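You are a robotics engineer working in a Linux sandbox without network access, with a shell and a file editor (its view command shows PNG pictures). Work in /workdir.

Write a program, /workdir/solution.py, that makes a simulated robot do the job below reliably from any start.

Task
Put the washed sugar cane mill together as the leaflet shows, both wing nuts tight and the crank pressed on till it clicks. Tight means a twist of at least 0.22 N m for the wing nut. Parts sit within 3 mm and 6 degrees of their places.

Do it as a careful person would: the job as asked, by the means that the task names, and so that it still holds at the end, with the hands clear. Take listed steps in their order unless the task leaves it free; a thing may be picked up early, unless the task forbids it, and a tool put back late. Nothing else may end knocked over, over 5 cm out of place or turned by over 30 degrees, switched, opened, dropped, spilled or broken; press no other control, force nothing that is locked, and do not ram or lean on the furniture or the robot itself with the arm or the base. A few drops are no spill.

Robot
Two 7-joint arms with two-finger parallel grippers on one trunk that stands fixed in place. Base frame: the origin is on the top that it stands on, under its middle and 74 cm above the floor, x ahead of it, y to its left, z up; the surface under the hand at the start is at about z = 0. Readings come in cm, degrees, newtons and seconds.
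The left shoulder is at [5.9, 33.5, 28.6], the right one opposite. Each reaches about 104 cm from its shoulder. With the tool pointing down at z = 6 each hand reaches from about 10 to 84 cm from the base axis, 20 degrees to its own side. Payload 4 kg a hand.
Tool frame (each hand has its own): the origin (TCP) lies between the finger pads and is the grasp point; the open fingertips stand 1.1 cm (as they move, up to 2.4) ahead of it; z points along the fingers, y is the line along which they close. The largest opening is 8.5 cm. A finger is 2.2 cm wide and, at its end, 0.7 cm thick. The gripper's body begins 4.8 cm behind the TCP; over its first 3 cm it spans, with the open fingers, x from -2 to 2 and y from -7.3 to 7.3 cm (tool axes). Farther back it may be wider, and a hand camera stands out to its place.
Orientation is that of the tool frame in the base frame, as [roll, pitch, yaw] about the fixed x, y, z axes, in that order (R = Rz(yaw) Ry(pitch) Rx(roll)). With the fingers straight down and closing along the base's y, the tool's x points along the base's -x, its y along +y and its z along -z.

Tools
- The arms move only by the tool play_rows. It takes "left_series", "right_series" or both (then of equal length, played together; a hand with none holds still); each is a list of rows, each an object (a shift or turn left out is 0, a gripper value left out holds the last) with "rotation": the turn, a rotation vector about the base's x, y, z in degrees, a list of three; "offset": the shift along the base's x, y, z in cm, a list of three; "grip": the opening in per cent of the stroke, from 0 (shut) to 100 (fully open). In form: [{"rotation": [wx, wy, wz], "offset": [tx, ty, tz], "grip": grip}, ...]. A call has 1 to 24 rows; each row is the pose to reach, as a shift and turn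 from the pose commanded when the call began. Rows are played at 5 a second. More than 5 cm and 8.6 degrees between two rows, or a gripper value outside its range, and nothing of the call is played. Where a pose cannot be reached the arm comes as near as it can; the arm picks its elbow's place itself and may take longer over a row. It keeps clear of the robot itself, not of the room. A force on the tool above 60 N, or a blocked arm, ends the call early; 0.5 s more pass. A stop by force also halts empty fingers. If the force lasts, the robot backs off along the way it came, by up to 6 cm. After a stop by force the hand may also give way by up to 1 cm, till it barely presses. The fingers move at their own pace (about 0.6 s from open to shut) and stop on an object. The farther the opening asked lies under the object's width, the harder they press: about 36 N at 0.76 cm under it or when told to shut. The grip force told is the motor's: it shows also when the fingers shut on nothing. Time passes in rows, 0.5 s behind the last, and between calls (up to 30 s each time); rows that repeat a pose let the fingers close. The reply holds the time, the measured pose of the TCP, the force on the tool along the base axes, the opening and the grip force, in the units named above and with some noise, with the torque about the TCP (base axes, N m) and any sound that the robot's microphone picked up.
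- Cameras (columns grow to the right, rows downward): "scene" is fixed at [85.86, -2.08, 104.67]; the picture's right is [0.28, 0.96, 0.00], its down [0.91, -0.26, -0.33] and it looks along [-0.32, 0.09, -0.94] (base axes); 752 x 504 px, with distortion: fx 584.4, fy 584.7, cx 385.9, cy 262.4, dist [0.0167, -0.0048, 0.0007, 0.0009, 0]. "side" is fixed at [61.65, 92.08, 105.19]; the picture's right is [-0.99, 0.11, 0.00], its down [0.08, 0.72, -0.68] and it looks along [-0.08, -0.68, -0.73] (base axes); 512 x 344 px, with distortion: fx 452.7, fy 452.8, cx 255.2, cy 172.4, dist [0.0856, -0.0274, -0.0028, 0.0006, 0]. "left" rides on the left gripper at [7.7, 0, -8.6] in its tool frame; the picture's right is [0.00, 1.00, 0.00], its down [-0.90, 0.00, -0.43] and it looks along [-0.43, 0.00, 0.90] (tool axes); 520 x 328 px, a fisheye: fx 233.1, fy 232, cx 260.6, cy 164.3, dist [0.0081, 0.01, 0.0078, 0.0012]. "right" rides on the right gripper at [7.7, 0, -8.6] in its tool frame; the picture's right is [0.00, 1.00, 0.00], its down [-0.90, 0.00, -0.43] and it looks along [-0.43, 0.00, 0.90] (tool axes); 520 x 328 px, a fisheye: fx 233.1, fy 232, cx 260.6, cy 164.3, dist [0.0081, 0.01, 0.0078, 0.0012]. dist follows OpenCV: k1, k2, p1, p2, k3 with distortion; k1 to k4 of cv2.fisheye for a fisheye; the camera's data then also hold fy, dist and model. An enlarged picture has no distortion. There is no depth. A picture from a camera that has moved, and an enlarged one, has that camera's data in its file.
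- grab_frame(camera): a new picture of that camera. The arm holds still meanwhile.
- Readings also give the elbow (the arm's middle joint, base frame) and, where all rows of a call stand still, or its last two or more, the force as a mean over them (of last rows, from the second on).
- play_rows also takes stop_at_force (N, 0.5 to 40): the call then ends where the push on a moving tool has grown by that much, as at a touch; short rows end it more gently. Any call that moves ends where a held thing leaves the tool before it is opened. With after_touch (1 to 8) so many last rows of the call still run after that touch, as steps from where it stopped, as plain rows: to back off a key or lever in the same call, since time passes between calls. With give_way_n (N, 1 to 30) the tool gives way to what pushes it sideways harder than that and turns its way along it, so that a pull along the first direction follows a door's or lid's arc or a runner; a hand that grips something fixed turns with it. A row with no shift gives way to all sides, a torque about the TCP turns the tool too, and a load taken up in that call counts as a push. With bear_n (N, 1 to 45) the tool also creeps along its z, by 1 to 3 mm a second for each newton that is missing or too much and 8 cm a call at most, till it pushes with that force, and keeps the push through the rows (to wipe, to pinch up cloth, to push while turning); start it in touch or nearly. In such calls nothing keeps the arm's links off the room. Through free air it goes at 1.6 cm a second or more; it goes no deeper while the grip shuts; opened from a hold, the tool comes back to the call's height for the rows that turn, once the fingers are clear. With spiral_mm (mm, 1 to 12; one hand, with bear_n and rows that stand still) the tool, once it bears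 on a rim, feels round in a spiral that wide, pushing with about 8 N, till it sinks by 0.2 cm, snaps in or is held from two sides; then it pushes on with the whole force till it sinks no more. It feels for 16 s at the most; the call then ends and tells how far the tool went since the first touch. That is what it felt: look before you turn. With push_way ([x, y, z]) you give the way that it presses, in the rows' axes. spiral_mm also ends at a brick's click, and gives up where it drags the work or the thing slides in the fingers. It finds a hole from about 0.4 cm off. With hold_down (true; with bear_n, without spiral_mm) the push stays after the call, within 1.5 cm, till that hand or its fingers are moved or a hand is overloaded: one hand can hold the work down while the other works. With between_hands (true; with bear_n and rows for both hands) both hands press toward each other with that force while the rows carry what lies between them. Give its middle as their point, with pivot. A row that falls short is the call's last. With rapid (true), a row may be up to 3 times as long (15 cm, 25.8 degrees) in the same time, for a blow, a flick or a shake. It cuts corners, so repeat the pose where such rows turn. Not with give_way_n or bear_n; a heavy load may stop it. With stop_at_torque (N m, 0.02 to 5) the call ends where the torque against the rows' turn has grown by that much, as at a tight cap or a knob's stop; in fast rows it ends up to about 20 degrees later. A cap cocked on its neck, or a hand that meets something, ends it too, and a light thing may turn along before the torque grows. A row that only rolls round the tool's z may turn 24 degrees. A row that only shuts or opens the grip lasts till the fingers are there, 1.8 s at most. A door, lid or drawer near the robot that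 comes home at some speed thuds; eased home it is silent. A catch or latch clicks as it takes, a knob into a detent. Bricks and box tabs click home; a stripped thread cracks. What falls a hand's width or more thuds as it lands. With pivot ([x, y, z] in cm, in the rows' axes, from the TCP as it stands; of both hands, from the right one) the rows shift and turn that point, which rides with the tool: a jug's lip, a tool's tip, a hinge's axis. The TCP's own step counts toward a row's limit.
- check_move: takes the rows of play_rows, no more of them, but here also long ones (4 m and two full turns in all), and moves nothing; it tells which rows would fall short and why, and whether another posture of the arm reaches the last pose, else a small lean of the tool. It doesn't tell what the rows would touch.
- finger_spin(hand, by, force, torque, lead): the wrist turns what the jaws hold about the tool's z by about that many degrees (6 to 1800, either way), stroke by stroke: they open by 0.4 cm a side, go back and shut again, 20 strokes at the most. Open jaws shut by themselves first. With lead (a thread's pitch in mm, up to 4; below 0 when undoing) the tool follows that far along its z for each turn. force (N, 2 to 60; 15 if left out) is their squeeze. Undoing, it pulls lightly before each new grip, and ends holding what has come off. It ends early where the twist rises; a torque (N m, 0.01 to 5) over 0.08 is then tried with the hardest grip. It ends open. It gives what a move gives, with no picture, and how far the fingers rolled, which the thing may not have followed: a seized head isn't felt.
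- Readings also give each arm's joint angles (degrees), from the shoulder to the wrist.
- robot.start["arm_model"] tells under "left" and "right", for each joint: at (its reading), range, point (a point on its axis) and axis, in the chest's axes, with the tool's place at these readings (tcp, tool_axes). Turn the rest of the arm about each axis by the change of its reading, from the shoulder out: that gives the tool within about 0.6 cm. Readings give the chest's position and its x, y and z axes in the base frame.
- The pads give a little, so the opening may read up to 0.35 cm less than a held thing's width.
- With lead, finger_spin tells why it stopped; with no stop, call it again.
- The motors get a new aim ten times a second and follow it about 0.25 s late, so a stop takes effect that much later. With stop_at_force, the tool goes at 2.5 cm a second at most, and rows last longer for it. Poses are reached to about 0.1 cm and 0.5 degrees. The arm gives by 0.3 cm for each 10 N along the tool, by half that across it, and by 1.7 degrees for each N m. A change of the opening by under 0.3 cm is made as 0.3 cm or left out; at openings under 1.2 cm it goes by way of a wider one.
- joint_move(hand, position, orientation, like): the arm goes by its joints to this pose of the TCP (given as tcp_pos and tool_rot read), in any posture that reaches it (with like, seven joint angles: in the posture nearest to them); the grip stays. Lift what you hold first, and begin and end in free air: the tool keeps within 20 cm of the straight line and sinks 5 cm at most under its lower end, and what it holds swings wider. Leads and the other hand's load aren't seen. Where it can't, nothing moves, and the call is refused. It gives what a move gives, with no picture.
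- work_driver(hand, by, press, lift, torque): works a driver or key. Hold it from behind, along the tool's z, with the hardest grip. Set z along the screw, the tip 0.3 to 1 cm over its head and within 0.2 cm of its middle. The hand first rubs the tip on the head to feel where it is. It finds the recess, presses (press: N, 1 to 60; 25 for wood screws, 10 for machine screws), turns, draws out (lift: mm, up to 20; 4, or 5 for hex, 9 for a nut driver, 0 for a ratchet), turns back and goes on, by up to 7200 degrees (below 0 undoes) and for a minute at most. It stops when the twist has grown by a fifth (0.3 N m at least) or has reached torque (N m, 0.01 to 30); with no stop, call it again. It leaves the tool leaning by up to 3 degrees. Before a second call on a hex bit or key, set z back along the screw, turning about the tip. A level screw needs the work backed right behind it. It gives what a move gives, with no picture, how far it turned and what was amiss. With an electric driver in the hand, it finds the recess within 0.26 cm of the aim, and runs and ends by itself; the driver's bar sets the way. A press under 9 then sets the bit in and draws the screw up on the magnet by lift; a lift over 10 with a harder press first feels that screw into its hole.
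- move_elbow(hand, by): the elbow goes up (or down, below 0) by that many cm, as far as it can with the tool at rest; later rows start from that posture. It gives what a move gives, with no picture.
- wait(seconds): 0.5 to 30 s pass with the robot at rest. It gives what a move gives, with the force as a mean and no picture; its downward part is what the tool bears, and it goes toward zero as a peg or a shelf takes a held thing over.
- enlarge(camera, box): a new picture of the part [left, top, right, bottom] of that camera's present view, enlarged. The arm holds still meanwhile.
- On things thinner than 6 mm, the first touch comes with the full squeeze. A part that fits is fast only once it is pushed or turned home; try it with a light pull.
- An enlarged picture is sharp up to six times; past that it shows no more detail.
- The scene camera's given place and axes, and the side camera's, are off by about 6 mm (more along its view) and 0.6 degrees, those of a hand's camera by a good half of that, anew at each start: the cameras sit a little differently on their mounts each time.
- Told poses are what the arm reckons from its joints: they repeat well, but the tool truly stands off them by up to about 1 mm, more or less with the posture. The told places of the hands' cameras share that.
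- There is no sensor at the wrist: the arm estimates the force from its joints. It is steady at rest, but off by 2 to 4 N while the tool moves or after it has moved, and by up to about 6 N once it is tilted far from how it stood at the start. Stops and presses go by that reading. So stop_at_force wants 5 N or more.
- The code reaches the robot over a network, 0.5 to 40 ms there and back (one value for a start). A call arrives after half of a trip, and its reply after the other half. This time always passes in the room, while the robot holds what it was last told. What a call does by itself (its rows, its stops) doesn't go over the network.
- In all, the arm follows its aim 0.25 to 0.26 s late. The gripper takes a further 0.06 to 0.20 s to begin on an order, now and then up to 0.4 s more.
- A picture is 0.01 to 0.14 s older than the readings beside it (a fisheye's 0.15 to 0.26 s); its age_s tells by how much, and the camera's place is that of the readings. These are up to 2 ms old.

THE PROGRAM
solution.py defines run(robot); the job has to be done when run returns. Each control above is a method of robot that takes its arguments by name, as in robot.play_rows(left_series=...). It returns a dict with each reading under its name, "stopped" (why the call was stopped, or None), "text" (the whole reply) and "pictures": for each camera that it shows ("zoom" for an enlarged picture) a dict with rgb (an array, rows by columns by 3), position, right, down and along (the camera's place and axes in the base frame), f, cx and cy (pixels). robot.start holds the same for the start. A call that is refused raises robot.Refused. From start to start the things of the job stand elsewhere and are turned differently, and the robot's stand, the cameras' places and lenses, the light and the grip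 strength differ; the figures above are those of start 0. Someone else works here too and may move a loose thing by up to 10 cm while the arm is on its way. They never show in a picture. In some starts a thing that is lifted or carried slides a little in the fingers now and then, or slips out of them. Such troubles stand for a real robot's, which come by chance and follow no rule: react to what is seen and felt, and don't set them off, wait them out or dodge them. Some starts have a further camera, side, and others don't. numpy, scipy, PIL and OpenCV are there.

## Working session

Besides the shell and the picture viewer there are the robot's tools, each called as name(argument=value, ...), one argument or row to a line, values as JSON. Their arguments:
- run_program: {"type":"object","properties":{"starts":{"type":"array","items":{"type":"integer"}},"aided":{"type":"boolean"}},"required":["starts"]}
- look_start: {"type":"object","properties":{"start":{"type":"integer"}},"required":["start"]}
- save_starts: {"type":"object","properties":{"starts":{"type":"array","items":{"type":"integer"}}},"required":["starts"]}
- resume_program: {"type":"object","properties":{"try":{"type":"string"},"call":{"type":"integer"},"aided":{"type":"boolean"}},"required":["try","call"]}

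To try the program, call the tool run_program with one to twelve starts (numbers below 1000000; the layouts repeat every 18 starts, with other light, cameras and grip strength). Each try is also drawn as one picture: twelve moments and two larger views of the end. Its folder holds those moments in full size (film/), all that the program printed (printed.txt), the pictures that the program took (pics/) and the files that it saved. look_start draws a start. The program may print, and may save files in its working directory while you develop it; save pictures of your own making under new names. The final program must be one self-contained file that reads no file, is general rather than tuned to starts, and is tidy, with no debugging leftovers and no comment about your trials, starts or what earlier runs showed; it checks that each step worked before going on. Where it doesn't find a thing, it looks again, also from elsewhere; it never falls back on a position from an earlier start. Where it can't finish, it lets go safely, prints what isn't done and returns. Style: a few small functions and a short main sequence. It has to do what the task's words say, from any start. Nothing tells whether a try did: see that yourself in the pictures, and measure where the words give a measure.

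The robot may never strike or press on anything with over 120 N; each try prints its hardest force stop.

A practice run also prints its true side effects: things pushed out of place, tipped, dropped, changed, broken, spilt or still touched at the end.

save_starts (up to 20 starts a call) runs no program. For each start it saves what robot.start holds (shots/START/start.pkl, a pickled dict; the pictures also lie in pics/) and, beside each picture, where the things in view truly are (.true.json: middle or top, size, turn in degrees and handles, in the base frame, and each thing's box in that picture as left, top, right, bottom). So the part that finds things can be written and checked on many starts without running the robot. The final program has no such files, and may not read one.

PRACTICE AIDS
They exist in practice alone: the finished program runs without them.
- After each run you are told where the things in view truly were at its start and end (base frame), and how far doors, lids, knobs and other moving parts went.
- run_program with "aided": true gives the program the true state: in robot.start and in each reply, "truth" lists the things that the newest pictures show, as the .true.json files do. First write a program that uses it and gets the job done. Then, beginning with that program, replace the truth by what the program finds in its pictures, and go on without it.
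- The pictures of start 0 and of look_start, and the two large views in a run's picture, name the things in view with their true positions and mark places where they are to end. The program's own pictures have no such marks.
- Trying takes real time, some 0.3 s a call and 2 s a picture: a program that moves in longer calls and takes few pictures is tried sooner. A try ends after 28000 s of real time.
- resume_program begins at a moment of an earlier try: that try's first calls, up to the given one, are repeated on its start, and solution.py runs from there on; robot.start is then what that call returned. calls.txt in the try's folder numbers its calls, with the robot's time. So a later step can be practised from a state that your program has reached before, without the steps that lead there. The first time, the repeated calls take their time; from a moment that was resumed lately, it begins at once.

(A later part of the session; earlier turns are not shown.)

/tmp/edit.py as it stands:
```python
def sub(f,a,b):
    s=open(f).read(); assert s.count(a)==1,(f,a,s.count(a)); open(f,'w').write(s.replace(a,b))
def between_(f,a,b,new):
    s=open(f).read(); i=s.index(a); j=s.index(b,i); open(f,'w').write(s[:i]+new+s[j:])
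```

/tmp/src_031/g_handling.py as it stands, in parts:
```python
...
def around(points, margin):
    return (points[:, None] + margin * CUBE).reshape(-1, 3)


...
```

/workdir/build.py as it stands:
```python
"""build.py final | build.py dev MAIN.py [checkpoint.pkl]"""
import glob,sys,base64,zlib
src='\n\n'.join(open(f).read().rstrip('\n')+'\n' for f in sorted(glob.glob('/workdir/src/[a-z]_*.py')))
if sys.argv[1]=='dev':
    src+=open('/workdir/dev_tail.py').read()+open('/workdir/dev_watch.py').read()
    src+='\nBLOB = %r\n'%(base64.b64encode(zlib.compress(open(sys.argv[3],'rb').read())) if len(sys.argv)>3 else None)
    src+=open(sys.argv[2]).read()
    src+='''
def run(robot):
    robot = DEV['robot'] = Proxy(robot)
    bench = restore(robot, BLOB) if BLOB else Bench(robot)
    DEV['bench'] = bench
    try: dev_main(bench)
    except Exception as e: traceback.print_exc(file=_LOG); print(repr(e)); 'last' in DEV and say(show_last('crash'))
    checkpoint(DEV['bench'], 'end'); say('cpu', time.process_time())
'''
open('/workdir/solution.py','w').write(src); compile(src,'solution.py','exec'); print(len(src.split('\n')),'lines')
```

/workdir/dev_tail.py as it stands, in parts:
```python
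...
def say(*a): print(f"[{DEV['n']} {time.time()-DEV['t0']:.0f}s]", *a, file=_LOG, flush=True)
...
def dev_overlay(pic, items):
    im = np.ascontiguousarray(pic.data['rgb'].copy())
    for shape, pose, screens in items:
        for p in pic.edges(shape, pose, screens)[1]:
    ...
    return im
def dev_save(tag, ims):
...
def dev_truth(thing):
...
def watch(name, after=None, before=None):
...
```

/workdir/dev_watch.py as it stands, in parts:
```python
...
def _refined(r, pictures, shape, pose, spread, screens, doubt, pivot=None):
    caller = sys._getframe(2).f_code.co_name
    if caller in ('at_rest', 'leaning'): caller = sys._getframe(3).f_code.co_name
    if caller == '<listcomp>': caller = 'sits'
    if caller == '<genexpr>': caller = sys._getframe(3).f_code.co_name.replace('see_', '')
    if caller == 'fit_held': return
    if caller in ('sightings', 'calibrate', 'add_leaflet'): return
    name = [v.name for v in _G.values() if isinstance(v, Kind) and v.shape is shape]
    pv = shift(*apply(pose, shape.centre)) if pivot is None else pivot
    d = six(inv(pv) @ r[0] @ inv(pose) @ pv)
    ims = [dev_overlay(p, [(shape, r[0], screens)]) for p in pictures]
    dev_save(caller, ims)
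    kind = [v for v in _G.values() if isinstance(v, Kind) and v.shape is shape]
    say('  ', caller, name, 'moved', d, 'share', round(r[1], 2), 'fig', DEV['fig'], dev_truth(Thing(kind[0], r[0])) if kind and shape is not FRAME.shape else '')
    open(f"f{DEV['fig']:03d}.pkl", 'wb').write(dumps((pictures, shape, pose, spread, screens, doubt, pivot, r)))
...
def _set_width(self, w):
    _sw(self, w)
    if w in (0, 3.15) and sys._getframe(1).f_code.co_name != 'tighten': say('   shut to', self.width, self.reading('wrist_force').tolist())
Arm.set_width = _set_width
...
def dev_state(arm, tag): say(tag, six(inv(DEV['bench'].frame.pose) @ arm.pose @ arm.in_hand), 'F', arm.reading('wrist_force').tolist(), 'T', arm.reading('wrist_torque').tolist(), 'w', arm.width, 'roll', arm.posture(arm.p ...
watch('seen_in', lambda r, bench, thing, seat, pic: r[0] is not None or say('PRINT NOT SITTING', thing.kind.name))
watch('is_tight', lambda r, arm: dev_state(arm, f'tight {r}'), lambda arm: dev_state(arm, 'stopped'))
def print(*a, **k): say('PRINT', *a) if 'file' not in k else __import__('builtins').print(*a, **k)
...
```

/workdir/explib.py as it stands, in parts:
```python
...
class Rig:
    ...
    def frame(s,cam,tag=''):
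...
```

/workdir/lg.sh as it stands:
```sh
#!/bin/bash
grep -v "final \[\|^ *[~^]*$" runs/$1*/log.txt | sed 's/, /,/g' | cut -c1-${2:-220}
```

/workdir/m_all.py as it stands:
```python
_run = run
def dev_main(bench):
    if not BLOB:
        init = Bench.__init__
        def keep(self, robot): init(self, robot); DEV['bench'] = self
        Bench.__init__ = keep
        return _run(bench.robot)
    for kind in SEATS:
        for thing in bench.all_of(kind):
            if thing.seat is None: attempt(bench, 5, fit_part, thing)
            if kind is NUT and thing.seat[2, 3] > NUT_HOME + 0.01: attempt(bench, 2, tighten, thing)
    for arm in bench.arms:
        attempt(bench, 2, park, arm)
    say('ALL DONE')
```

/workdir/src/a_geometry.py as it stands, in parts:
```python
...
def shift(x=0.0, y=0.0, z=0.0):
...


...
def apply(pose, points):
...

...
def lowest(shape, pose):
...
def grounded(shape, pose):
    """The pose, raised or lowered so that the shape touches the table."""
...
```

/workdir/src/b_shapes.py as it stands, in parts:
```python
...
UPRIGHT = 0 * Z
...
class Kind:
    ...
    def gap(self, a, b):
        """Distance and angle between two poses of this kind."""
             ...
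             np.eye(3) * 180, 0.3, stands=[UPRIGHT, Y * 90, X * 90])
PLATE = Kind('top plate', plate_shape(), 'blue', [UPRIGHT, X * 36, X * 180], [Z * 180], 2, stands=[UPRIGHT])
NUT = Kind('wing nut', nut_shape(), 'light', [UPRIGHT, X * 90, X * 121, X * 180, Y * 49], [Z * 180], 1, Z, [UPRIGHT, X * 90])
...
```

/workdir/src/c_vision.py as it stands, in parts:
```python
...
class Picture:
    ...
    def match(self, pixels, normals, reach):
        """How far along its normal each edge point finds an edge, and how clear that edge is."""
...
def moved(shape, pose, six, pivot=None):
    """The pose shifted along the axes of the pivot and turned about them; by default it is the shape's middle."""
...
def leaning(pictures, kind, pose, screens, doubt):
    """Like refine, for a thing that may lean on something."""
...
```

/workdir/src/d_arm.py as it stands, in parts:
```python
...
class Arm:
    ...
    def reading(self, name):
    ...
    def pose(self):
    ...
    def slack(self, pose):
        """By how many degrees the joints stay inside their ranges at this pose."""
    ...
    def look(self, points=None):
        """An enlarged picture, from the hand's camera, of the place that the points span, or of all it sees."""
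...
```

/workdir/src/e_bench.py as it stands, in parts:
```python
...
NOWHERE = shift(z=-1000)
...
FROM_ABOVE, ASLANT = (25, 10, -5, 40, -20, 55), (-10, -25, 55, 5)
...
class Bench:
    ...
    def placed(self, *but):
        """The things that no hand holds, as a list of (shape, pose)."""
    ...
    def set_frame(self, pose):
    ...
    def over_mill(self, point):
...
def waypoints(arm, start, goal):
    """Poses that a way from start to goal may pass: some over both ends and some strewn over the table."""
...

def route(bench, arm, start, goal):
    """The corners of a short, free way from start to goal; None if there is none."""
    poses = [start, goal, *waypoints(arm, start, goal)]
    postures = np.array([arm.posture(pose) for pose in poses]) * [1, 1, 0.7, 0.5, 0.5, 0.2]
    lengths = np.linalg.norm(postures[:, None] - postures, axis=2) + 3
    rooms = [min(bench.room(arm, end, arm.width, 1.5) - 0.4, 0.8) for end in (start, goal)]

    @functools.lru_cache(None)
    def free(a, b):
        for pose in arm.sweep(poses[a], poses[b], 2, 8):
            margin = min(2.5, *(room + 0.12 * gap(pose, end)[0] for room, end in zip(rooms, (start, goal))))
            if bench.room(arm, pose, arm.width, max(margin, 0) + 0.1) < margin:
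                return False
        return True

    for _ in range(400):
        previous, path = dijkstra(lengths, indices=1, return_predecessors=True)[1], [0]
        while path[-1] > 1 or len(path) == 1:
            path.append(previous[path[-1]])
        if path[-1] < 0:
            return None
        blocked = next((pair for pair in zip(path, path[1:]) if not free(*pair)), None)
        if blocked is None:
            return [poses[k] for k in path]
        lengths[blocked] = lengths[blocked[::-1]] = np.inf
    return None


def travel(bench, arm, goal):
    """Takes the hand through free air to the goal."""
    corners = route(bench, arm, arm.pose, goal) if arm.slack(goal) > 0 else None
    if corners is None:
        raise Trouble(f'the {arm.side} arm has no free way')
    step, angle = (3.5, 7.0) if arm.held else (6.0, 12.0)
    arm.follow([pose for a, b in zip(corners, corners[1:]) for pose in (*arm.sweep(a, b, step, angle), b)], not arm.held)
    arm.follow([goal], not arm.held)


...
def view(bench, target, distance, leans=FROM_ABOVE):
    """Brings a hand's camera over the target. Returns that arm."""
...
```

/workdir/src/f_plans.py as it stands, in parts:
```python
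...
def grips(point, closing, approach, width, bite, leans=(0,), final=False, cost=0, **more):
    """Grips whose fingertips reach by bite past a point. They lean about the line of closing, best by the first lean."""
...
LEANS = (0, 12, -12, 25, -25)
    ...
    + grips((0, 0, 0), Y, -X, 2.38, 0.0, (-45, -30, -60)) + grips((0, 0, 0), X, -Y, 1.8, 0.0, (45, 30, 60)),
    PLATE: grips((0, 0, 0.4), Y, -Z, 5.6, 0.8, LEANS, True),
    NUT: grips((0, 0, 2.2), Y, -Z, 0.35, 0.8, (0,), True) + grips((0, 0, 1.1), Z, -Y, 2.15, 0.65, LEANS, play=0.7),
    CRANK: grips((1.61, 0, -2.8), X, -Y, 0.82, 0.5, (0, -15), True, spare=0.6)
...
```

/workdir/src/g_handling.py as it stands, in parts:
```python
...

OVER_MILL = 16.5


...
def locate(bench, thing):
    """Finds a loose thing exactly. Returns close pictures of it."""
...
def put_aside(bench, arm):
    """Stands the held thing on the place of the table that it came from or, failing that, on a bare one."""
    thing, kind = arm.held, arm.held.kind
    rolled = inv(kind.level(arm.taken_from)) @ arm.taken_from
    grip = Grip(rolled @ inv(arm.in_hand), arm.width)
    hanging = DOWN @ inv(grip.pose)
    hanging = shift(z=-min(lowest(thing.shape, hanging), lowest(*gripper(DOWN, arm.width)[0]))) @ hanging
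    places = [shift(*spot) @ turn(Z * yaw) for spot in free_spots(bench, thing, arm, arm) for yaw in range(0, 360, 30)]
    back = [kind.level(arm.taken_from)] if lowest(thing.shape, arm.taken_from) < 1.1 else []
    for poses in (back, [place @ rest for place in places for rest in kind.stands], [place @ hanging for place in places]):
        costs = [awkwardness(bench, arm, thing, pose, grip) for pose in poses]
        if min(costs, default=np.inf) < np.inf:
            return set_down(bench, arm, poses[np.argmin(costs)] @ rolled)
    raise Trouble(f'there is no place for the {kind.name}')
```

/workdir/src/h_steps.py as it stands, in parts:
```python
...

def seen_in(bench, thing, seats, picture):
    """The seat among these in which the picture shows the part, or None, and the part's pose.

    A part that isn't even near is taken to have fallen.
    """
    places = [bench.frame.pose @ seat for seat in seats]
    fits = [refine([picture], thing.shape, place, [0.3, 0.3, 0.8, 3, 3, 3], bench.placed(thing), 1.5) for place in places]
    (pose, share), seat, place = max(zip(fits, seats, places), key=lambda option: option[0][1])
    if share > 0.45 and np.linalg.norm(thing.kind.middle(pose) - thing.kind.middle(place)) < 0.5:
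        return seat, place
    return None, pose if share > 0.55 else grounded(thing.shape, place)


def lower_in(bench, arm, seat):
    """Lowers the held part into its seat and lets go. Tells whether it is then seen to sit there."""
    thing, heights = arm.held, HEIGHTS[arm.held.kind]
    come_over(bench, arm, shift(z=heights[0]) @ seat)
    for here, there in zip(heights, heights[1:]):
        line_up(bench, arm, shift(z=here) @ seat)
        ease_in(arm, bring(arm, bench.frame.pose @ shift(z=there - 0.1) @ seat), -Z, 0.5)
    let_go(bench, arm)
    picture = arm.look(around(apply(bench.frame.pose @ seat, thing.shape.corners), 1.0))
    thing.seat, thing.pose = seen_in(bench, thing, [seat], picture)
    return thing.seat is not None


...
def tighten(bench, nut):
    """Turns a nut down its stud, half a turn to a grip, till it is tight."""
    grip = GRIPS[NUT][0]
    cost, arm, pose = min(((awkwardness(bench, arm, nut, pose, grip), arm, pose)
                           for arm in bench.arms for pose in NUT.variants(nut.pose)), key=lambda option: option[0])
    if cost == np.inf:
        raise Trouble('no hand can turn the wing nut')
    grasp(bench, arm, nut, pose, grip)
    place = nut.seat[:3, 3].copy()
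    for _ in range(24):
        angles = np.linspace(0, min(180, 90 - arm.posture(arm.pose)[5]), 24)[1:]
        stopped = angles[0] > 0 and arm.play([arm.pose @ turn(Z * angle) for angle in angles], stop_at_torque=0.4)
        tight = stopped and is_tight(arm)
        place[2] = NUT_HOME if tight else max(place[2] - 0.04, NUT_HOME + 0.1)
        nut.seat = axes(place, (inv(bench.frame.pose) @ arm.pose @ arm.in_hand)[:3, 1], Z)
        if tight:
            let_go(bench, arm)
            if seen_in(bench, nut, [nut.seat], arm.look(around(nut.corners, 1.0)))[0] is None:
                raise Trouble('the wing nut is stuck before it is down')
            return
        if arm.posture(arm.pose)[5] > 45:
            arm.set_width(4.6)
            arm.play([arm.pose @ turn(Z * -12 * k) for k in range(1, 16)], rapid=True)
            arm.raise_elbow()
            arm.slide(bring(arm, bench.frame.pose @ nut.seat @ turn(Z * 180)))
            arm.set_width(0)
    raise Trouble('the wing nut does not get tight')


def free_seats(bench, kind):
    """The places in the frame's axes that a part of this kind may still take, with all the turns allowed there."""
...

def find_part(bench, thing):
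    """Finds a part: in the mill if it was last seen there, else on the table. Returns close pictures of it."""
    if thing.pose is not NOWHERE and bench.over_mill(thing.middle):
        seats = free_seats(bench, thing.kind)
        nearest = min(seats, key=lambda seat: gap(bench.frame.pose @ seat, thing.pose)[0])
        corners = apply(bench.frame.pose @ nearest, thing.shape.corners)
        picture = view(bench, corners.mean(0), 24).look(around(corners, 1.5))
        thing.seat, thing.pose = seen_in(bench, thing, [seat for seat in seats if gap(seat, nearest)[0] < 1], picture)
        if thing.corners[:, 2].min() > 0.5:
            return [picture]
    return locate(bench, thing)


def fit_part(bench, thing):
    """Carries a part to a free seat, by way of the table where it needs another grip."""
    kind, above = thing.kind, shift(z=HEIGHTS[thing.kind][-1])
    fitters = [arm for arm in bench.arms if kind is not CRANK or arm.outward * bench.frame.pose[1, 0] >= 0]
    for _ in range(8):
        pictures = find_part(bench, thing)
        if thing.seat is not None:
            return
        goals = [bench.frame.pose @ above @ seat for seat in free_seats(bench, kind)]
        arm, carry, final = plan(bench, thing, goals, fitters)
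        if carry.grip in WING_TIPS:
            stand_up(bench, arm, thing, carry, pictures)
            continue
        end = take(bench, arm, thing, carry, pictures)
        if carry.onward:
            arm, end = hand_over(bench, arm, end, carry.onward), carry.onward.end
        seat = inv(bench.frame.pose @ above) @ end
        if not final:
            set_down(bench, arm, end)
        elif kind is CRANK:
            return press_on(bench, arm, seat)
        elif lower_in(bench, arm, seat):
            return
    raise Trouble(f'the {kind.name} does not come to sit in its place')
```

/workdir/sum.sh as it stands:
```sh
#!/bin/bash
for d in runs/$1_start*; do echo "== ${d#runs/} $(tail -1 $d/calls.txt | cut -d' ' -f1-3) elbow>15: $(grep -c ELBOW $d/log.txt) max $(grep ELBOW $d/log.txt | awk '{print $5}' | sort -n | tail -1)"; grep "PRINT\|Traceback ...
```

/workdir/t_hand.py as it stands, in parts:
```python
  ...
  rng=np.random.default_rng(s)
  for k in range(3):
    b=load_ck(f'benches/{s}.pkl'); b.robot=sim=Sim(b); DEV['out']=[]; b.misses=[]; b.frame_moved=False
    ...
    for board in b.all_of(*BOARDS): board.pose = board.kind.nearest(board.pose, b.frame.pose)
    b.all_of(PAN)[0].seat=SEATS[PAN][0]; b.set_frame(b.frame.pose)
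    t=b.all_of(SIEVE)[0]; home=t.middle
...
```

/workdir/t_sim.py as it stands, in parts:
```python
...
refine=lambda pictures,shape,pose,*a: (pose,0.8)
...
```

```bash
cd /workdir; python3 - <<'E'
exec(open('/tmp/edit.py').read())
f='src/e_bench.py'
sub(f,'''def route(bench, arm, start, goal):
    """The corners of a short, free way from start to goal; None if there is none."""
    poses = [start, goal, *waypoints(arm, start, goal)]
''','''def route(bench, arm, goal, berth):
    """The corners of a short way to the goal that, but for its ends, gives everything this berth; None if there is none."""
    start = arm.pose
    poses = [start, goal, *waypoints(arm, start, goal)]
''')
sub(f,"margin = min(2.5, *(room","margin = min(berth, *(room")
sub(f,"    corners = route(bench, arm, arm.pose, goal) if arm.slack(goal) > 0 else None\n    if corners is None:",
"    corners = arm.slack(goal) > 0 and (route(bench, arm, goal, 2.5) or route(bench, arm, goal, 1.2))\n    if not corners:")
sub('dev_watch.py',"if w in (0, 3.15) and","if w in (0, 3.15, 6.9) and")
open('dev_watch.py','a').write('''
watch('hand_over', lambda r, bench, giver, pose, carry: say('PRINT handed over at', pose[:3, 3].round().tolist(), r.width, r.reading('wrist_force').tolist()))
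''')
E
timeout 500 python3 t_hand.py SIEVE 14 | cut -c1-200; sed -n 155,160p runs/040_start83/calls.txt | cut -c1-150;  sed -n 276,280p runs/040_start75/calls.txt | cut -c1-150; python3 build.py dev m_all.py runs/040_start83/ck_0158_pan.pkl
```

```text
14 0 [ 50. -28.   1.] rP4.2@36,11d43(300 6s) r10(125) HO at [43. 14. 14.] slant 65 leans 25 65 rows 296 slack 8 15s
14 1 [59. -8.  0.] r10(127) HO at [60. 12. 14.] slant 65 leans 25 65 rows 125 slack 25 10s
14 2 [ 52. -11.   0.] r10(132) HO at [60. 11. 14.] slant 65 leans 25 65 rows 145 slack 25 10s
155 253.5 s play_rows
156 254.8 s play_rows
157 255.8 s wait
158 255.9 s enlarge
159 257.5 s play_rows
160 259.9 s play_rows
276 408.8 s play_rows
277 409.8 s wait
278 409.8 s enlarge
279 411.1 s play_rows
280 415.9 s play_rows
2057 lines
```

resume_program(
  try="040_start83",
  call=158,
  aided=true,
)

```text
start 83: the program ran to its end; ended at 1540 s after 758 calls; force stops 0; side effects: none; picture: runs/041_start83/film.png
truly, at the start (base frame, cm): blue mill frame middle [44.8, -1.9, 7.6], turned 125.0 degrees; juice pan middle [74.5, -29.3, 1.9], turned -115.0 degrees; sieve plate middle [67.2, -13.4, 2.9], turned 135.0 degrees; grooved lower roller middle [26.2, 17.8, 2.8], turned -142.0 degrees; fluted drive roller middle [19.5, 14.1, 2.8], turned -141.0 degrees; brass bearing block middle [64.7, -20.9, 2.4], turned 135.0 degrees; brass bearing block middle [56.7, -9.6, 1.6], turned 169.0 degrees; blue top plate middle [56.6, -24.0, 2.0], turned 135.0 degrees; wing nut middle [25.2, 27.6, 1.6], turned 106.0 degrees; wing nut middle [22.3, 38.2, 0.8], turned -24.0 degrees; mill crank middle [37.2, 22.6, 2.1], turned -141.0 degrees; cane mill leaflet middle [26.5, -25.7, 13.3], turned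 131.0 degrees; long dark parts board middle [28.3, 20.8, 0.8], turned 129.0 degrees; wide dark parts board middle [65.8, -22.6, 0.9], turned 135.0 degrees
truly, at the end (base frame, cm): blue mill frame middle [44.8, -1.9, 7.6], turned 125.0 degrees; juice pan middle [45.0, -1.7, 2.5], turned 125.0 degrees; sieve plate middle [47.9, 0.4, 3.9], turned -55.0 degrees; grooved lower roller middle [41.8, -4.1, 6.4], turned 35.0 degrees; fluted drive roller middle [41.0, -2.9, 10.6], turned 35.0 degrees; brass bearing block middle [44.8, -8.3, 8.5], turned 125.0 degrees; brass bearing block middle [38.8, 0.3, 8.5], turned 125.0 degrees; blue top plate middle [41.8, -4.0, 12.6], turned -55.0 degrees; wing nut middle [43.2, -9.4, 14.9], turned -173.0 degrees; wing nut middle [40.3, 1.4, 14.9], turned -167.0 degrees; mill crank middle [35.4, 5.8, 6.8], turned 34.0 degrees
```

```bash
cd /workdir; ./sum.sh 041; ./lg.sh 041_start83 150 | awk -F'[][ ]' '$2>=158 && $2<=260' | grep -v "sightings\|genexpr\|see_frame" | head -60
```

```text
== 041_start83 916 1539.6 s elbow>15: 5 max 16.6
[177] fit_part: the sieve has left the fingers
[207] handed over at [43.0,-19.0,24.0] 0.28 [-0.1,-1.0,1.8]
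[340] fit_part: the drive roller has moved
[612] fit_part: the wing nut has left the fingers
[644] fit_part: the wing nut has left the fingers
[659] fit_part: the wing nut is not between the fingers
[674] fit_part: the wing nut is not between the fingers
[163 77s] plan sieve right grip 0 final True pick [18.0,59.0,57.0,0.0,64.0,63.0] put [38.0,45.0,86.0,-0.0,49.0,-87.0] [47.95,0.26,1.81]
[167 79s]     move_elbow right hand out of reach,approached as far as the arm can: row 1
[170 81s]    grasp ['sieve'] moved [-0.0,0.0,0.0,-0.0,0.0,0.0] share 0.91 fig 4 err [0.0,-0.08,0.0] yaw 135.0/135.0 tilt 0.0/0 (call 170)
[173 82s]    shut to 0.28 [0.5,0.7,0.8]
[175 83s]    held sieve moved [-0.0,0.0,-0.0] [-0.04,0.0,-0.0] fig 5 toolerr [0.04,-0.04,0.01] bias -0.05 err [0.08,-0.02,-0.01] yaw -45.3/135.0 tilt 
[176 84s] taken sieve width 0.28 force 27.0 [0.1,0.2,-2.3] in hand [-0.04,-0.0,-0.0,-0.0,0.0,-0.0]
[177 85s]     play_rows stopped in row 7 (right hand): the held thing left the tool; the commanded pose is now the measured one
[177 85s] PRINT fit_part: the sieve has left the fingers
[187 100s] plan sieve right grip 11 final True pick [27.0,56.0,72.0,-16.0,50.0,-47.0] put [-12.0,18.0,112.0,48.0,70.0,53.0] [42.5,-19.0,24.0]
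[193 106s]    grasp ['sieve'] moved [0.01,-0.02,0.0,0.0,-0.0,0.0] share 0.75 fig 9 err [0.04,-0.06,-0.01] yaw 175.7/176.0 tilt 81.6/82 (call 193)
[196 108s]    shut to 7.43 [-0.8,1.1,1.2]
[197 108s] taken sieve width 7.43 force 19.1 [0.4,1.1,-1.9] in hand [0.0,-0.0,0.0,0.0,-0.0,0.0]
[205 117s]    shut to 0.28 [-0.4,-1.1,1.6]
[207 118s] PRINT handed over at [43.0,-19.0,24.0] 0.28 [-0.1,-1.0,1.8]
[213 124s]    held sieve moved [-0.0,-0.0,0.0] [-0.0,-0.0,-0.1] fig 11 toolerr [-0.06,-0.06,-0.15] bias 0.0 err [-0.09,-0.02,-0.05] yaw 125.2/-55.0 ti
[214 126s] SLIDE sieve [0.03,-0.1,0.3] down in tool [0.0,-0.0,1.0] at [48.0,0.0,10.0] -55.0 0 line_up
[216 127s]    held sieve moved [-0.0,0.5,0.0] [0.01,0.02,0.26] fig 13 toolerr [-0.03,0.05,-0.11] bias 0.0 err [-0.06,0.0,0.11] yaw 124.7/-55.0 tilt 0.
[219 129s]    held sieve moved [-0.0,-0.0,0.0] [0.0,0.0,0.0] fig 15 toolerr [-0.04,-0.06,-0.17] bias 0.0 err [0.02,0.06,0.17] yaw 125.1/-55.0 tilt 0.3
[221 131s]     play_rows stopped in row 6 (left hand): FORCE
[221 131s] let go at [0.0,-3.77,1.9,-0.1,0.0,-0.4] z 1.94 force [-1.0,-1.0,0.6]
[225 133s]    seen_in ['sieve'] moved [-0.11,0.13,-0.12,0.9,1.4,-0.2] share 0.82 fig 16 err [-0.15,0.15,-0.09] yaw 124.8/-55.0 tilt 1.7/0 (call 225)
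[225 133s] CHECKPOINT sieve
[235 144s] plan lower roller left grip 1 final True pick [-12.0,36.0,132.0,-36.0,34.0,72.0] put [-53.0,42.0,92.0,17.0,47.0,-10.0] [41.7,-3.89,6.38]
[238 147s]     move_elbow left hand out of reach,approached as far as the arm can: row 1
[241 148s]    grasp ['lower roller'] moved [-0.02,-0.01,0.0,-1.1,-0.0,-0.1] share 0.57 fig 20 err [-0.06,0.04,-0.03] yaw 129.2/-142.0 tilt 2.5/90 (cal
[244 150s]    shut to 4.0 [-1.4,-1.8,2.7]
[246 151s]    held lower roller moved [-0.0,0.0,-0.2] [-0.02,-0.02,-0.01] fig 21 toolerr [-0.11,0.0,0.01] bias -0.07 err [-0.09,0.04,-0.01] yaw 128.9/
[247 152s] taken lower roller width 4.0 force 31.5 [-0.3,-1.4,-6.0] in hand [-0.02,0.04,-0.01,2.5,-0.0,-0.2]
[252 158s]    held lower roller moved [0.0,1.0,0.0] [0.0,0.02,-0.08] fig 23 toolerr [-0.17,-0.11,-0.09] bias -0.07 err [-0.03,0.19,0.11] yaw 124.6/35.
[255 160s]    held lower roller moved [-0.0,0.0,-0.1] [0.01,0.0,-0.0] fig 25 toolerr [-0.16,-0.08,-0.04] bias -0.07 err [-0.04,0.17,0.06] yaw 125.2/36
[257 163s] let go at [-0.05,3.7,6.43,-14.4,0.1,-0.1] z 6.52 force [-2.9,0.5,-2.0]
```

```bash
cd /workdir; ./lg.sh 041_start83 170 | awk -F'[][ ]' '$2>=590 && $2<=700' | grep "plan\|PRINT\|shut\|stood\|grasp\|taken" | head -40; python3 build.py dev m_all.py runs/040_start75/ck_0278_roller.pkl
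```

```text
[597 526s] plan wing nut right grip 2 final False pick [72.0,59.0,61.0,0.0,60.0,145.0] put [12.0,49.0,86.0,0.0,46.0,12.0] [59.0,-23.12,1.56]
[607 537s]    grasp ['wing nut'] moved [0.01,0.0,-0.11,-7.8,0.0,-0.1] share 0.66 fig 100 err [0.02,0.02,0.08] yaw 106.4/106.0 tilt 91.2/90 (call 607)
[610 539s]    shut to 2.11 [0.3,-1.2,0.1]
[611 540s] taken wing nut width 2.11 force 32.1 [0.9,0.6,-0.4] in hand [0.42,-0.0,0.05,0.0,-13.7,0.0]
[612 542s] PRINT fit_part: the wing nut has left the fingers
[635 593s] plan wing nut left grip 12 final False pick [3.0,33.0,133.0,-25.0,27.0,-24.0] put [-46.0,66.0,48.0,1.0,50.0,-31.0] [58.03,-21.44,1.56]
[640 602s]    grasp ['wing nut'] moved [-0.07,-0.11,-0.14,0.9,0.4,-1.0] share 0.82 fig 104 err [-0.16,-0.08,0.03] yaw 125.5/125.0 tilt 120.3/120 (call 640)
[643 603s]    shut to 3.56 [-0.7,-1.0,3.5]
[644 604s] PRINT fit_part: the wing nut has left the fingers
[649 630s] plan wing nut left grip 12 final False pick [11.0,41.0,121.0,-24.0,46.0,-15.0] put [-42.0,62.0,57.0,-15.0,41.0,-72.0] [57.88,-22.0,1.56]
[654 638s]    grasp ['wing nut'] moved [-0.05,-0.06,-0.05,-0.4,0.3,0.4] share 0.8 fig 108 err [-0.17,-0.12,0.07] yaw 92.4/92.0 tilt 120.7/120 (call 654)
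[657 640s]    shut to 0.0 [-0.3,-1.1,1.0]
[659 640s] PRINT fit_part: the wing nut is not between the fingers
[664 656s] plan wing nut left grip 12 final False pick [-29.0,43.0,115.0,15.0,51.0,11.0] put [5.0,73.0,64.0,-46.0,88.0,146.0] [53.0,13.0,0.0]
[669 662s]    grasp ['wing nut'] moved [-0.13,0.01,-0.07,-0.9,0.3,0.5] share 0.81 fig 112 err [-0.1,0.15,0.1] yaw 37.4/37.0 tilt 90.4/90 (call 669)
[672 664s]    shut to 0.0 [0.2,-1.3,0.1]
[674 665s] PRINT fit_part: the wing nut is not between the fingers
[698 712s] plan wing nut right grip 2 final False pick [71.0,69.0,38.0,1.0,74.0,-63.0] put [12.0,49.0,86.0,0.0,46.0,12.0] [59.0,-23.12,1.56]
2057 lines
```

resume_program(
  try="040_start75",
  call=278,
  aided=true,
)

```text
start 75: the program ran to its end; ended at 545 s after 86 calls; force stops 0; side effects: none; picture: runs/042_start75/film.png
truly, at the start (base frame, cm): blue mill frame middle [46.4, -4.6, 7.6], turned 164.0 degrees; juice pan middle [78.6, -33.8, 1.6], turned -177.0 degrees; sieve plate middle [67.8, -12.4, 2.9], turned 135.0 degrees; grooved lower roller middle [23.2, 15.4, 2.8], turned -124.0 degrees; fluted drive roller middle [18.2, 9.6, 2.8], turned -122.0 degrees; brass bearing block middle [71.7, -17.7, 2.4], turned 87.0 degrees; brass bearing block middle [64.4, -14.1, 2.4], turned 83.0 degrees; blue top plate middle [54.7, -26.0, 1.6], turned -148.0 degrees; wing nut middle [23.4, 27.1, 1.6], turned -125.0 degrees; wing nut middle [23.3, 32.2, 1.9], turned 149.0 degrees; mill crank middle [31.9, 23.7, 2.1], turned -121.0 degrees; cane mill leaflet middle [29.9, -30.0, 13.3], turned 131.0 degrees; long dark parts board middle [24.2, 18.9, 0.8], turned 149.0 degrees
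truly, at the end (base frame, cm): blue mill frame middle [46.4, -4.6, 7.6], turned 164.0 degrees; juice pan middle [46.5, -4.3, 2.5], turned 165.0 degrees; sieve plate middle [47.4, -0.9, 3.9], turned 164.0 degrees; grooved lower roller middle [45.4, -8.2, 6.4], turned 74.0 degrees; fluted drive roller middle [44.1, -7.9, 10.6], turned -106.0 degrees; brass bearing block middle [40.3, -6.8, 8.5], turned 164.0 degrees; brass bearing block middle [50.4, -9.6, 8.5], turned 164.0 degrees; blue top plate middle [54.7, -53.7, 2.8], turned 150.0 degrees; wing nut middle [23.2, 26.9, 1.5], turned -125.0 degrees; wing nut middle [23.3, 32.2, 1.9], turned 149.0 degrees; mill crank middle [31.9, 23.7, 2.1], turned -121.0 degrees; cane mill leaflet middle [29.9, -30.0, 13.3], turned 131.0 degrees; wide dark parts board middle [66.4, -21.6, 0.9], turned 135.0 degrees
```

```bash
cd /workdir; ./lg.sh 042_start75 190 | grep -v "genexpr\|see_frame" | head -50
```

```text
[285 156s] sightings top plate [(3.12,0.93),(3.12,0.93),(1.77,0.35),(1.49,0.28),(1.15,0.21),(0.98,0.12)] err [0.03,0.05,0.14] yaw 32.2/-148.0 tilt 5.0/4 (call 285)
[285 157s] plan top plate right grip 0 final True pick [7.0,42.0,102.0,4.0,32.0,-29.0] put [32.0,31.0,97.0,-0.0,53.0,48.0] [45.38,-8.22,13.03]
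[290 159s]    grasp ['top plate'] moved [0.0,0.0,-0.01,0.2,0.1,0.0] share 0.93 fig 4 err [0.06,0.03,-0.01] yaw 32.1/-148.0 tilt 4.7/4 (call 290)
[293 161s]    shut to 5.6 [-0.7,-1.5,2.5]
[295 162s]    held top plate moved [-0.1,-0.1,0.0] [-0.06,0.02,-0.0] fig 5 toolerr [0.01,-0.01,0.03] bias -0.0 err [0.04,0.07,-0.03] yaw 32.1/-148.0 tilt 4.7/4 (call 295)
[296 163s] taken top plate width 5.6 force 36.4 [-0.8,-0.9,-4.6] in hand [-0.06,0.02,-0.0,-0.1,-0.1,0.0]
[297 164s] SLIDE top plate [-0.05,-0.03,0.6] down in tool [-0.0,0.0,1.0] at [49.0,-16.0,19.0] -175.0 2 travel
[298 165s]     play_rows stopped in row 4 (right hand): the held thing left the tool; the commanded pose is now the measured one
[298 165s] PRINT fit_part: the top plate has left the fingers
[303 168s]    seen_in ['top plate'] moved [0.0,-0.4,1.07,-0.1,-3.5,-2.8] share 0.61 fig 6 err [0.09,-0.22,-0.94] yaw 161.4/162.0 tilt 3.5/26 (call 303)
[303 168s] PRINT NOT SITTING top plate
[303 168s] plan top plate right grip 0 final True pick [33.0,28.0,100.0,-3.0,50.0,54.0] put [32.0,31.0,97.0,-0.0,53.0,48.0] [45.38,-8.22,13.03]
[308 171s]    grasp ['top plate'] moved [-0.03,0.01,-0.01,0.1,-0.1,-0.0] share 0.59 fig 9 err [-0.06,-0.11,-0.75] yaw 161.5/162.0 tilt 9.5/26 (call 308)
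[311 172s]    shut to 5.47 [-1.3,-1.7,1.1]
[313 174s]    held top plate moved [0.0,-0.0,-0.0] [0.33,0.01,0.05] fig 10 toolerr [0.3,0.27,0.83] bias 0.47 err [0.02,-0.23,-0.78] yaw -18.5/162.0 tilt 9.7/26 (call 313)
[314 175s] taken top plate width 5.35 force 32.3 [-2.2,-1.3,-5.2] in hand [0.33,0.01,0.05,0.0,-0.0,-0.0]
[318 179s]    held top plate moved [0.0,-0.1,0.0] [-0.01,-0.01,0.64] fig 12 toolerr [0.21,0.31,1.34] bias 0.47 err [0.01,-0.46,-1.24] yaw -15.8/164.0 tilt 0.2/26 (call 315)
[321 183s]    held top plate moved [0.0,0.0,0.0] [-0.01,-0.0,-0.0] fig 14 toolerr [0.28,0.37,1.4] bias 0.47 err [0.18,0.16,0.7] yaw -15.8/162.0 tilt 0.3/26 (call 312)
[323 184s]     play_rows stopped in row 5 (right hand): FORCE
[323 184s] SLIDE top plate [-0.13,-0.12,-0.87] down in tool [-0.0,-0.0,1.0] at [45.0,-9.0,17.0] 157.0 75 ease_in
[324 185s] SLIDE top plate [0.03,-0.32,0.99] down in tool [-0.0,-0.0,1.0] at [45.0,-8.0,17.0] 165.0 90 ease_in
[325 198s]     play_rows the right tool went since the first touch: [-0.33,0.2,-0.11]
[325 198s] PRINT fit_part: the top plate does not go in
[332 203s]     play_rows stopped in row 5 (right hand): FORCE
[332 203s] let go at [-21.31,45.88,1.78,0.3,-0.2,166.0] z 1.79 force [-0.6,-0.6,-0.2]
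[339 207s] sightings top plate [(1.15,0.5),(1.03,0.44),(0.47,0.12),(0.4,0.1),(0.4,0.09),(0.36,0.1)] err [0.39,1.58,-1.65] yaw 150.2/150.0 tilt 0.2/90 (call 339)
[344 214s] sightings top plate [(1.88,0.66),(1.45,0.38),(1.44,0.46),(1.11,0.29),(1.07,0.46),(0.94,0.39),(0.9,0.48),(0.85,0.43),(0.79,0.17),(0.65,0.4),(0.53,0.19),(0.38,0.08),(0.35,0.08),(0.3
[344 216s] PRINT fit_part: no hand has a grip for the top plate
[349 220s] sightings top plate [(0.84,0.34),(0.41,0.09),(0.39,0.12),(0.39,0.09),(0.38,0.1),(0.36,0.1)] err [0.4,1.48,-1.65] yaw 150.3/150.0 tilt 0.1/90 (call 349)
[354 227s] sightings top plate [(2.79,0.88),(1.57,0.46),(1.49,0.48),(1.41,0.53),(1.09,0.3),(1.09,0.3),(0.96,0.5),(0.95,0.44),(0.76,0.31),(0.56,0.17),(0.4,0.08),(0.35,0.09),(0.31,0.08),(0.3,0
[354 233s] PRINT fit_part: no hand has a grip for the top plate
[359 239s] sightings top plate [(0.79,0.34),(0.53,0.15),(0.42,0.11),(0.42,0.09),(0.38,0.1),(0.38,0.1)] err [0.4,1.51,-1.65] yaw 150.2/150.0 tilt 0.0/90 (call 359)
[364 246s] sightings top plate [(1.55,0.45),(1.52,0.48),(1.24,0.26),(1.17,0.3),(0.91,0.48),(0.75,0.41),(0.73,0.31),(0.59,0.16),(0.52,0.23),(0.49,0.13),(0.41,0.09),(0.38,0.09),(0.38,0.09),(0.
[364 252s] PRINT fit_part: no hand has a grip for the top plate
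Traceback (most recent call last):
  File "solution.py",line 2054,in run
    try: dev_main(bench)
  File "solution.py",line 2044,in dev_main
    if thing.seat is None: attempt(bench,5,fit_part,thing)
  File "solution.py",line 1815,in attempt
    raise Trouble(f'{step.__name__} has failed {tries} times')
<run_path>.Trouble: fit_part has failed 5 times
[364 252s] PRINT Trouble('fit_part has failed 5 times')
[364 252s] [0.12,0.13]
[364 252s] CHECKPOINT end
[364 252s] cpu 41.754407665
```

View /workdir/runs/042_start75/film.png

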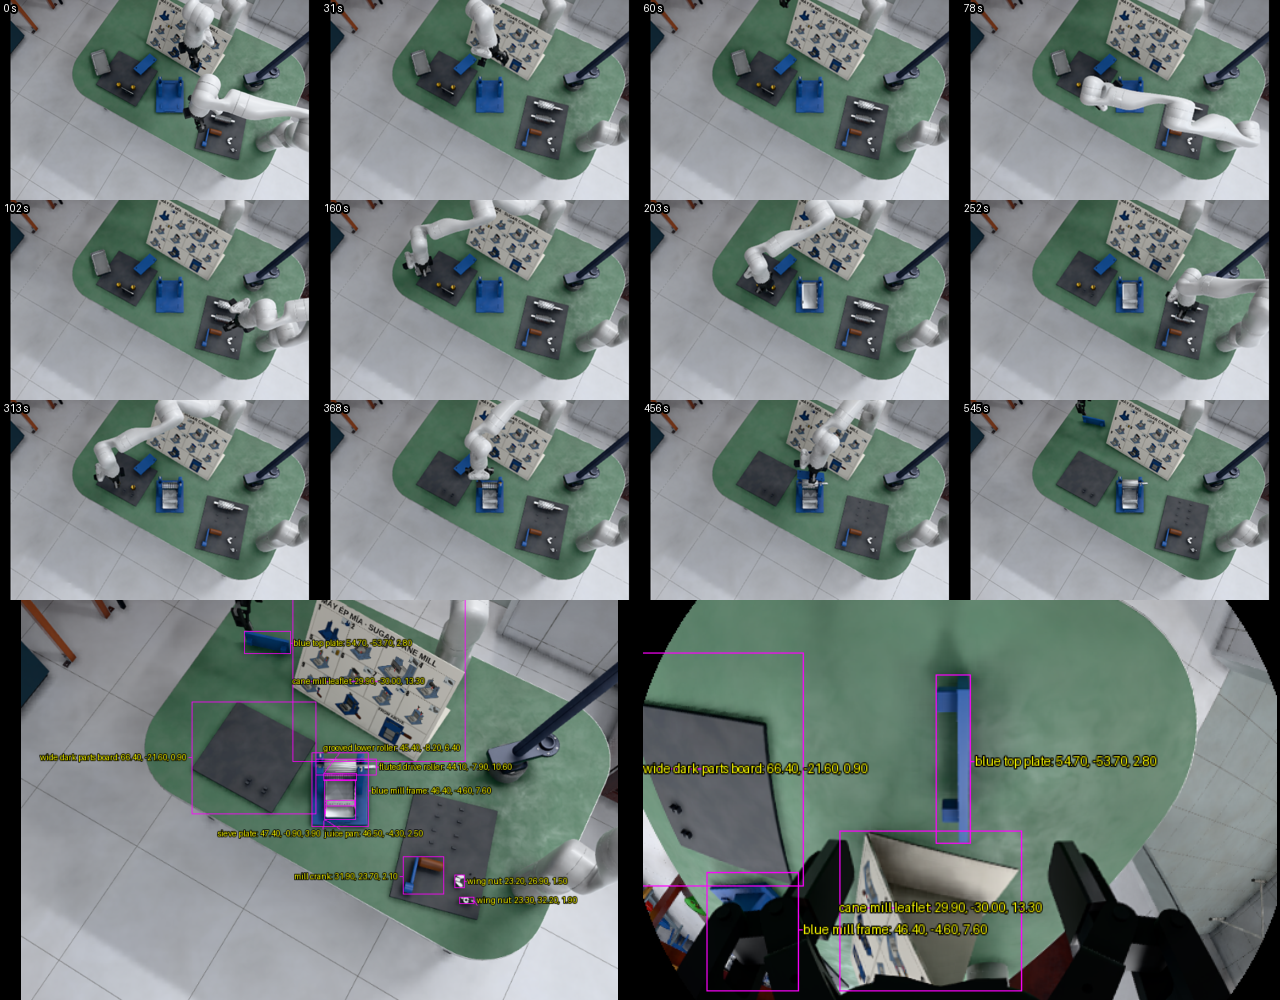

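```bash
cd /workdir; ls runs | cut -d_ -f1 | uniq -c | awk '{printf "%s:%s ",$2,$1}'; echo; python3 - <<'E'
import glob,re
for d in sorted(glob.glob('runs/0*_start*')):
    try: L=open(d+'/log.txt').read().split('\n')
    except: continue
    if any('PRINT DROP' in l for l in L): continue
    out=[]; tk=None
    for l in L:
        m=re.match(r'\[(\d+) \d+s\] taken (.*) width',l)
        if m: tk=(int(m[1]),m[2].split()[-1])
        m=re.match(r'\[(\d+) \d+s\].*stopped in row (\d+).*left the tool',l)
        if m: out.append(f"{tk and tk[1]}+{tk and int(m[1])-tk[0]}r{m[2]}")
    if out: print(d[5:],' '.join(out))
E
```

```text
002:1 003:1 004:1 005:1 006:1 007:1 008:6 009:12 010:3 011:3 012:2 013:2 014:1 015:1 016:1 017:1 018:1 019:1 020:1 021:1 022:1 023:1 024:1 025:1 026:1 027:1 028:1 029:3 030:9 031:9 032:9 033:4 034:6 035:1 036:1 037:9 039:6 040:7 041:1 042:1 
029_start37 crank+2r17 crank+29r7
030_start44 nut+2r9 crank+1r13
030_start47 None+Noner4 plate+42r4
031_start50 roller+31r3 plate+1r5
031_start51 plate+31r1
032_start58 pan+34r3 nut+3r3
032_start63 nut+3r10
032_start64 sieve+1r5
035_start54 sieve+1r12
036_start54 None+Noner4
037_start66 pan+36r4 nut+25r4 nut+1r5
037_start67 roller+35r4 nut+3r5
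037_start70 block+1r4
037_start72 plate+31r3 nut+5r6
039_start59 nut+21r1 nut+22r1 nut+46r3 nut+68r3
039_start62 nut+25r1
039_start67 nut+1r7 nut+29r1 nut+47r1 nut+65r1
039_start70 nut+25r1 nut+48r1 nut+21r3
039_start72 nut+1r17 nut+1r1
040_start75 plate+2r6
040_start81 block+1r4
040_start83 pan+1r4 sieve+1r7 sieve+1r1 sieve+1r1 sieve+1r2
040_start85 nut+50r3
041_start83 sieve+1r7 nut+1r5 nut+33r3
042_start75 plate+2r4
```

```bash
cd /workdir; cp -r src old/src_042; python3 - <<'E'
exec(open('/tmp/edit.py').read())
f='src/h_steps.py'
between_(f,"def seen_in(","def lower_in(",'''def seen_in(bench, thing, seats, picture):
    """The seat among these in which the picture shows the part, or None."""
    places = [bench.frame.pose @ seat for seat in seats]
    fits = [refine([picture], thing.shape, place, [0.3, 0.3, 0.8, 3, 3, 3], bench.placed(thing), 1.5) for place in places]
    (pose, share), seat, place = max(zip(fits, seats, places), key=lambda option: option[0][1])
    return seat if share > 0.45 and np.linalg.norm(thing.kind.middle(pose) - thing.kind.middle(place)) < 0.5 else None


''')
sub(f,"""    thing.seat, thing.pose = seen_in(bench, thing, [seat], picture)
    return thing.seat is not None
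""","""    thing.seat, thing.pose = seen_in(bench, thing, [seat], picture), bench.frame.pose @ seat
    return thing.seat is not None
""")
sub(f,"arm.look(around(nut.corners, 1.0)))[0] is None:","arm.look(around(nut.corners, 1.0))) is None:")
between_(f,"def find_part(","def fit_part(",'''def find_on_mill(bench, thing):
    """Looks for a part in its nearest free seat, or askew over it. Returns close pictures of it, or None."""
    seats = free_seats(bench, thing.kind)
    nearest = min(seats, key=lambda seat: gap(bench.frame.pose @ seat, thing.pose)[0])
    place = bench.frame.pose @ nearest
    middle, corners = thing.kind.middle(place), around(apply(place, thing.shape.corners), 2)
    pictures = [view(bench, middle, 24).look(corners)]
    thing.seat = seen_in(bench, thing, [seat for seat in seats if gap(seat, nearest)[0] < 1], pictures[0])
    bench.set_frame(bench.frame.pose)
    if thing.seat is not None:
        return pictures
    pictures.append(view(bench, middle, 24, ASLANT).look(corners))
    starts = [shift(z=rise) @ place @ moved(thing.shape, np.eye(4), np.r_[0, 0, 0, tilt])
              for rise in (1, 2.5, 4.5) for tilt in (UPRIGHT, X * 25, X * -25, Y * 20, Y * -20)]
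    pose, share = max((leaning(pictures, thing.kind, start, bench.placed(thing), 1.0) for start in starts),
                      key=lambda result: result[1])
    thing.pose = pose if share > 0.5 else grounded(thing.shape, thing.pose)
    return pictures if share > 0.5 else None


''')
sub(f,"        pictures = find_part(bench, thing)\n","""        fallen = thing.pose is NOWHERE or bench.over_mill(thing.middle)
        pictures = fallen and find_on_mill(bench, thing) or locate(bench, thing)
""")
sub(f,"""        if carry.onward:
""","""        if lowest(thing.shape, arm.taken_from) > ON_TABLE:
            put_aside(bench, arm)
            continue
        if carry.onward:
""")
f='src/g_handling.py'
sub(f,"OVER_MILL = 16.5\n","ON_TABLE, OVER_MILL = 1.1, 16.5\n")
sub(f,"arm.taken_from) < 1.1 else","arm.taken_from) < ON_TABLE else")
sub('src/b_shapes.py',"[UPRIGHT, X * 36, X * 180], [Z * 180], 2, stands=[UPRIGHT])","[UPRIGHT, X * 36, X * 90, X * 180], [Z * 180], 2,\n             stands=[UPRIGHT, X * 36, X * 90])")
sub('src/f_plans.py',"    PLATE: grips((0, 0, 0.4), Y, -Z, 5.6, 0.8, LEANS, True),\n","""    PLATE: grips((0, 0, 0.4), Y, -Z, 5.6, 0.8, LEANS, True) + grips((0, 2.8, 0.4), Z, -Y, 0.8, 1.6, LEANS)
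    + grips((5.2, 0, -0.95), X, Z, 1.6, 0.1, (45, 30, 60)),
""")
sub('dev_watch.py',"r[0] is not None or say('PRINT NOT SITTING'","r is not None or say('PRINT NOT SITTING'")
sub('dev_watch.py',"if caller in ('sightings', 'calibrate', 'add_leaflet'): return","if caller in ('sightings', 'calibrate', 'add_leaflet', 'find_on_mill') or sys._getframe(4).f_code.co_name == 'find_on_mill' and caller != 'seen_in': return")
open('dev_watch.py','a').write('''
watch('find_on_mill', lambda r, bench, thing: (say('PRINT on mill', thing.kind.name, bool(r), thing.seat is not None, dev_truth(thing)), r and dev_save('onmill', [dev_overlay(p, [(thing.shape, thing.pose, [])]) for p in r])))
''')
E
sed -e 's/SIEVE/PLATE/g' -e 's/PLATE.rests\[1\]/PLATE.rests[2+k%2]/' -e 's/range(3)/range(2)/' -e "s/    b.all_of(PAN)\[0\].seat=SEATS\[PAN\]\[0\]; b.set_frame(b.frame.pose)/    [setattr(q,'seat',st) for kd in (PAN,globals()['SIE'+'VE'],LOWER,BLOCK,DRIVE) for q,st in zip(b.all_of(kd),SEATS[kd])]; b.set_frame(b.frame.pose)/" t_hand.py > t_plate.py
(timeout 560 python3 t_plate.py PLATE 0 2 3 4 5 6 > /tmp/h1.txt 2>&1 &  timeout 560 python3 t_plate.py PLATE 9 10 11 12 14 16 > /tmp/h2.txt 2>&1; wait); cat /tmp/h1.txt /tmp/h2.txt | cut -c1-200
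```

```text
0 0 [ 54. -30.   0.] r11@51,-44d14(23 15s) r11@51,-44d0(21 11s) r11@51,-44d0(21 11s) r11@51,-44d0(21 11s) r11@51,-44d0(21 11s) r11@51,-44d0(21 11s) r11@51,-44d0(21 12s) r11@51,-44d0(21 12s) !!! the to
0 1 [ 59. -22.   1.] r20@51,-44d24(92 8s) r11@51,-44d0(22 11s) r11@51,-44d0(21 12s) r11@51,-44d0(21 12s) r11@51,-44d0(21 12s) r11@51,-44d0(21 12s) r11@51,-44d0(21 12s) r11@51,-44d0(21 12s) !!! the top
2 0 [ 62. -27.   1.] r10@52,-45d20(22 12s) r10@52,-46d1(21 10s) r10@52,-46d0(21 10s) r10@52,-46d0(21 10s) r10@52,-46d0(21 10s) r10@52,-46d0(21 11s) r10@52,-46d0(21 10s) r10@52,-46d0(21 10s) !!! the to
2 1 [ 57. -19.   1.] r23@53,-45d27(113 8s) r10@52,-46d1(22 10s) r10@52,-46d0(21 10s) r10@52,-46d0(21 10s) r10@52,-46d0(21 10s) r10@52,-46d0(21 10s) r10@52,-46d0(21 10s) r10@52,-46d0(21 10s) !!! the to
3 0 [ 54. -29.   0.] r10@51,-58d29(22 21s) r10@51,-58d0(20 15s) r10@51,-58d0(20 16s) r10@51,-58d0(20 16s) r10@51,-58d0(20 15s) r10@51,-58d0(20 15s) r10@51,-58d0(20 15s) r10@51,-58d0(20 15s) !!! the to
9 0 [ 65. -23.   1.] r10@52,-45d25(24 19s) r10@52,-45d0(21 12s) r10@52,-45d0(21 12s) r10@52,-45d0(21 12s) r10@52,-45d0(21 12s) r10@52,-45d0(21 12s) r10@52,-45d0(21 13s) r10@52,-45d0(21 13s) !!! the to
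9 1 [36.  2.  0.] r23@53,-45d50(140 11s) r10@52,-45d0(21 13s) r10@52,-45d0(21 13s) r10@52,-45d0(21 13s) r10@52,-45d0(21 13s) r10@52,-45d0(21 13s) r10@52,-45d0(21 13s) r10@52,-45d0(21 12s) !!! the top 
10 0 [ 45. -26.   0.] r10@50,-52d27(29 16s) r10@50,-52d0(21 11s) r10@50,-52d0(21 11s) r10@50,-52d0(21 11s) r10@50,-52d0(21 11s) r10@50,-52d0(21 11s) r10@50,-52d0(21 11s) r10@50,-52d0(21 11s) !!! the t
10 1 [ 60. -27.   1.] r20@50,-53d28(88 9s) r11@50,-53d0(21 11s) r11@50,-53d0(21 11s) r11@50,-53d0(21 11s) r11@50,-53d0(21 11s) r11@50,-53d0(21 11s) r11@50,-53d0(21 11s) r11@50,-53d0(21 11s) !!! the to
11 0 [ 62. -19.   1.] r11@61,-22d3(23 9s) r11@61,-22d0(21 9s) r11@61,-22d0(21 8s) r11@61,-22d0(21 8s) r11@61,-22d0(21 8s) r11@61,-22d0(21 8s) r11@61,-22d0(21 8s) r11@61,-22d0(21 8s) !!! the top plate 
11 1 [ 58. -23.   1.] !!! no hand has a grip for the top plate rows 5 slack 16 6s
```

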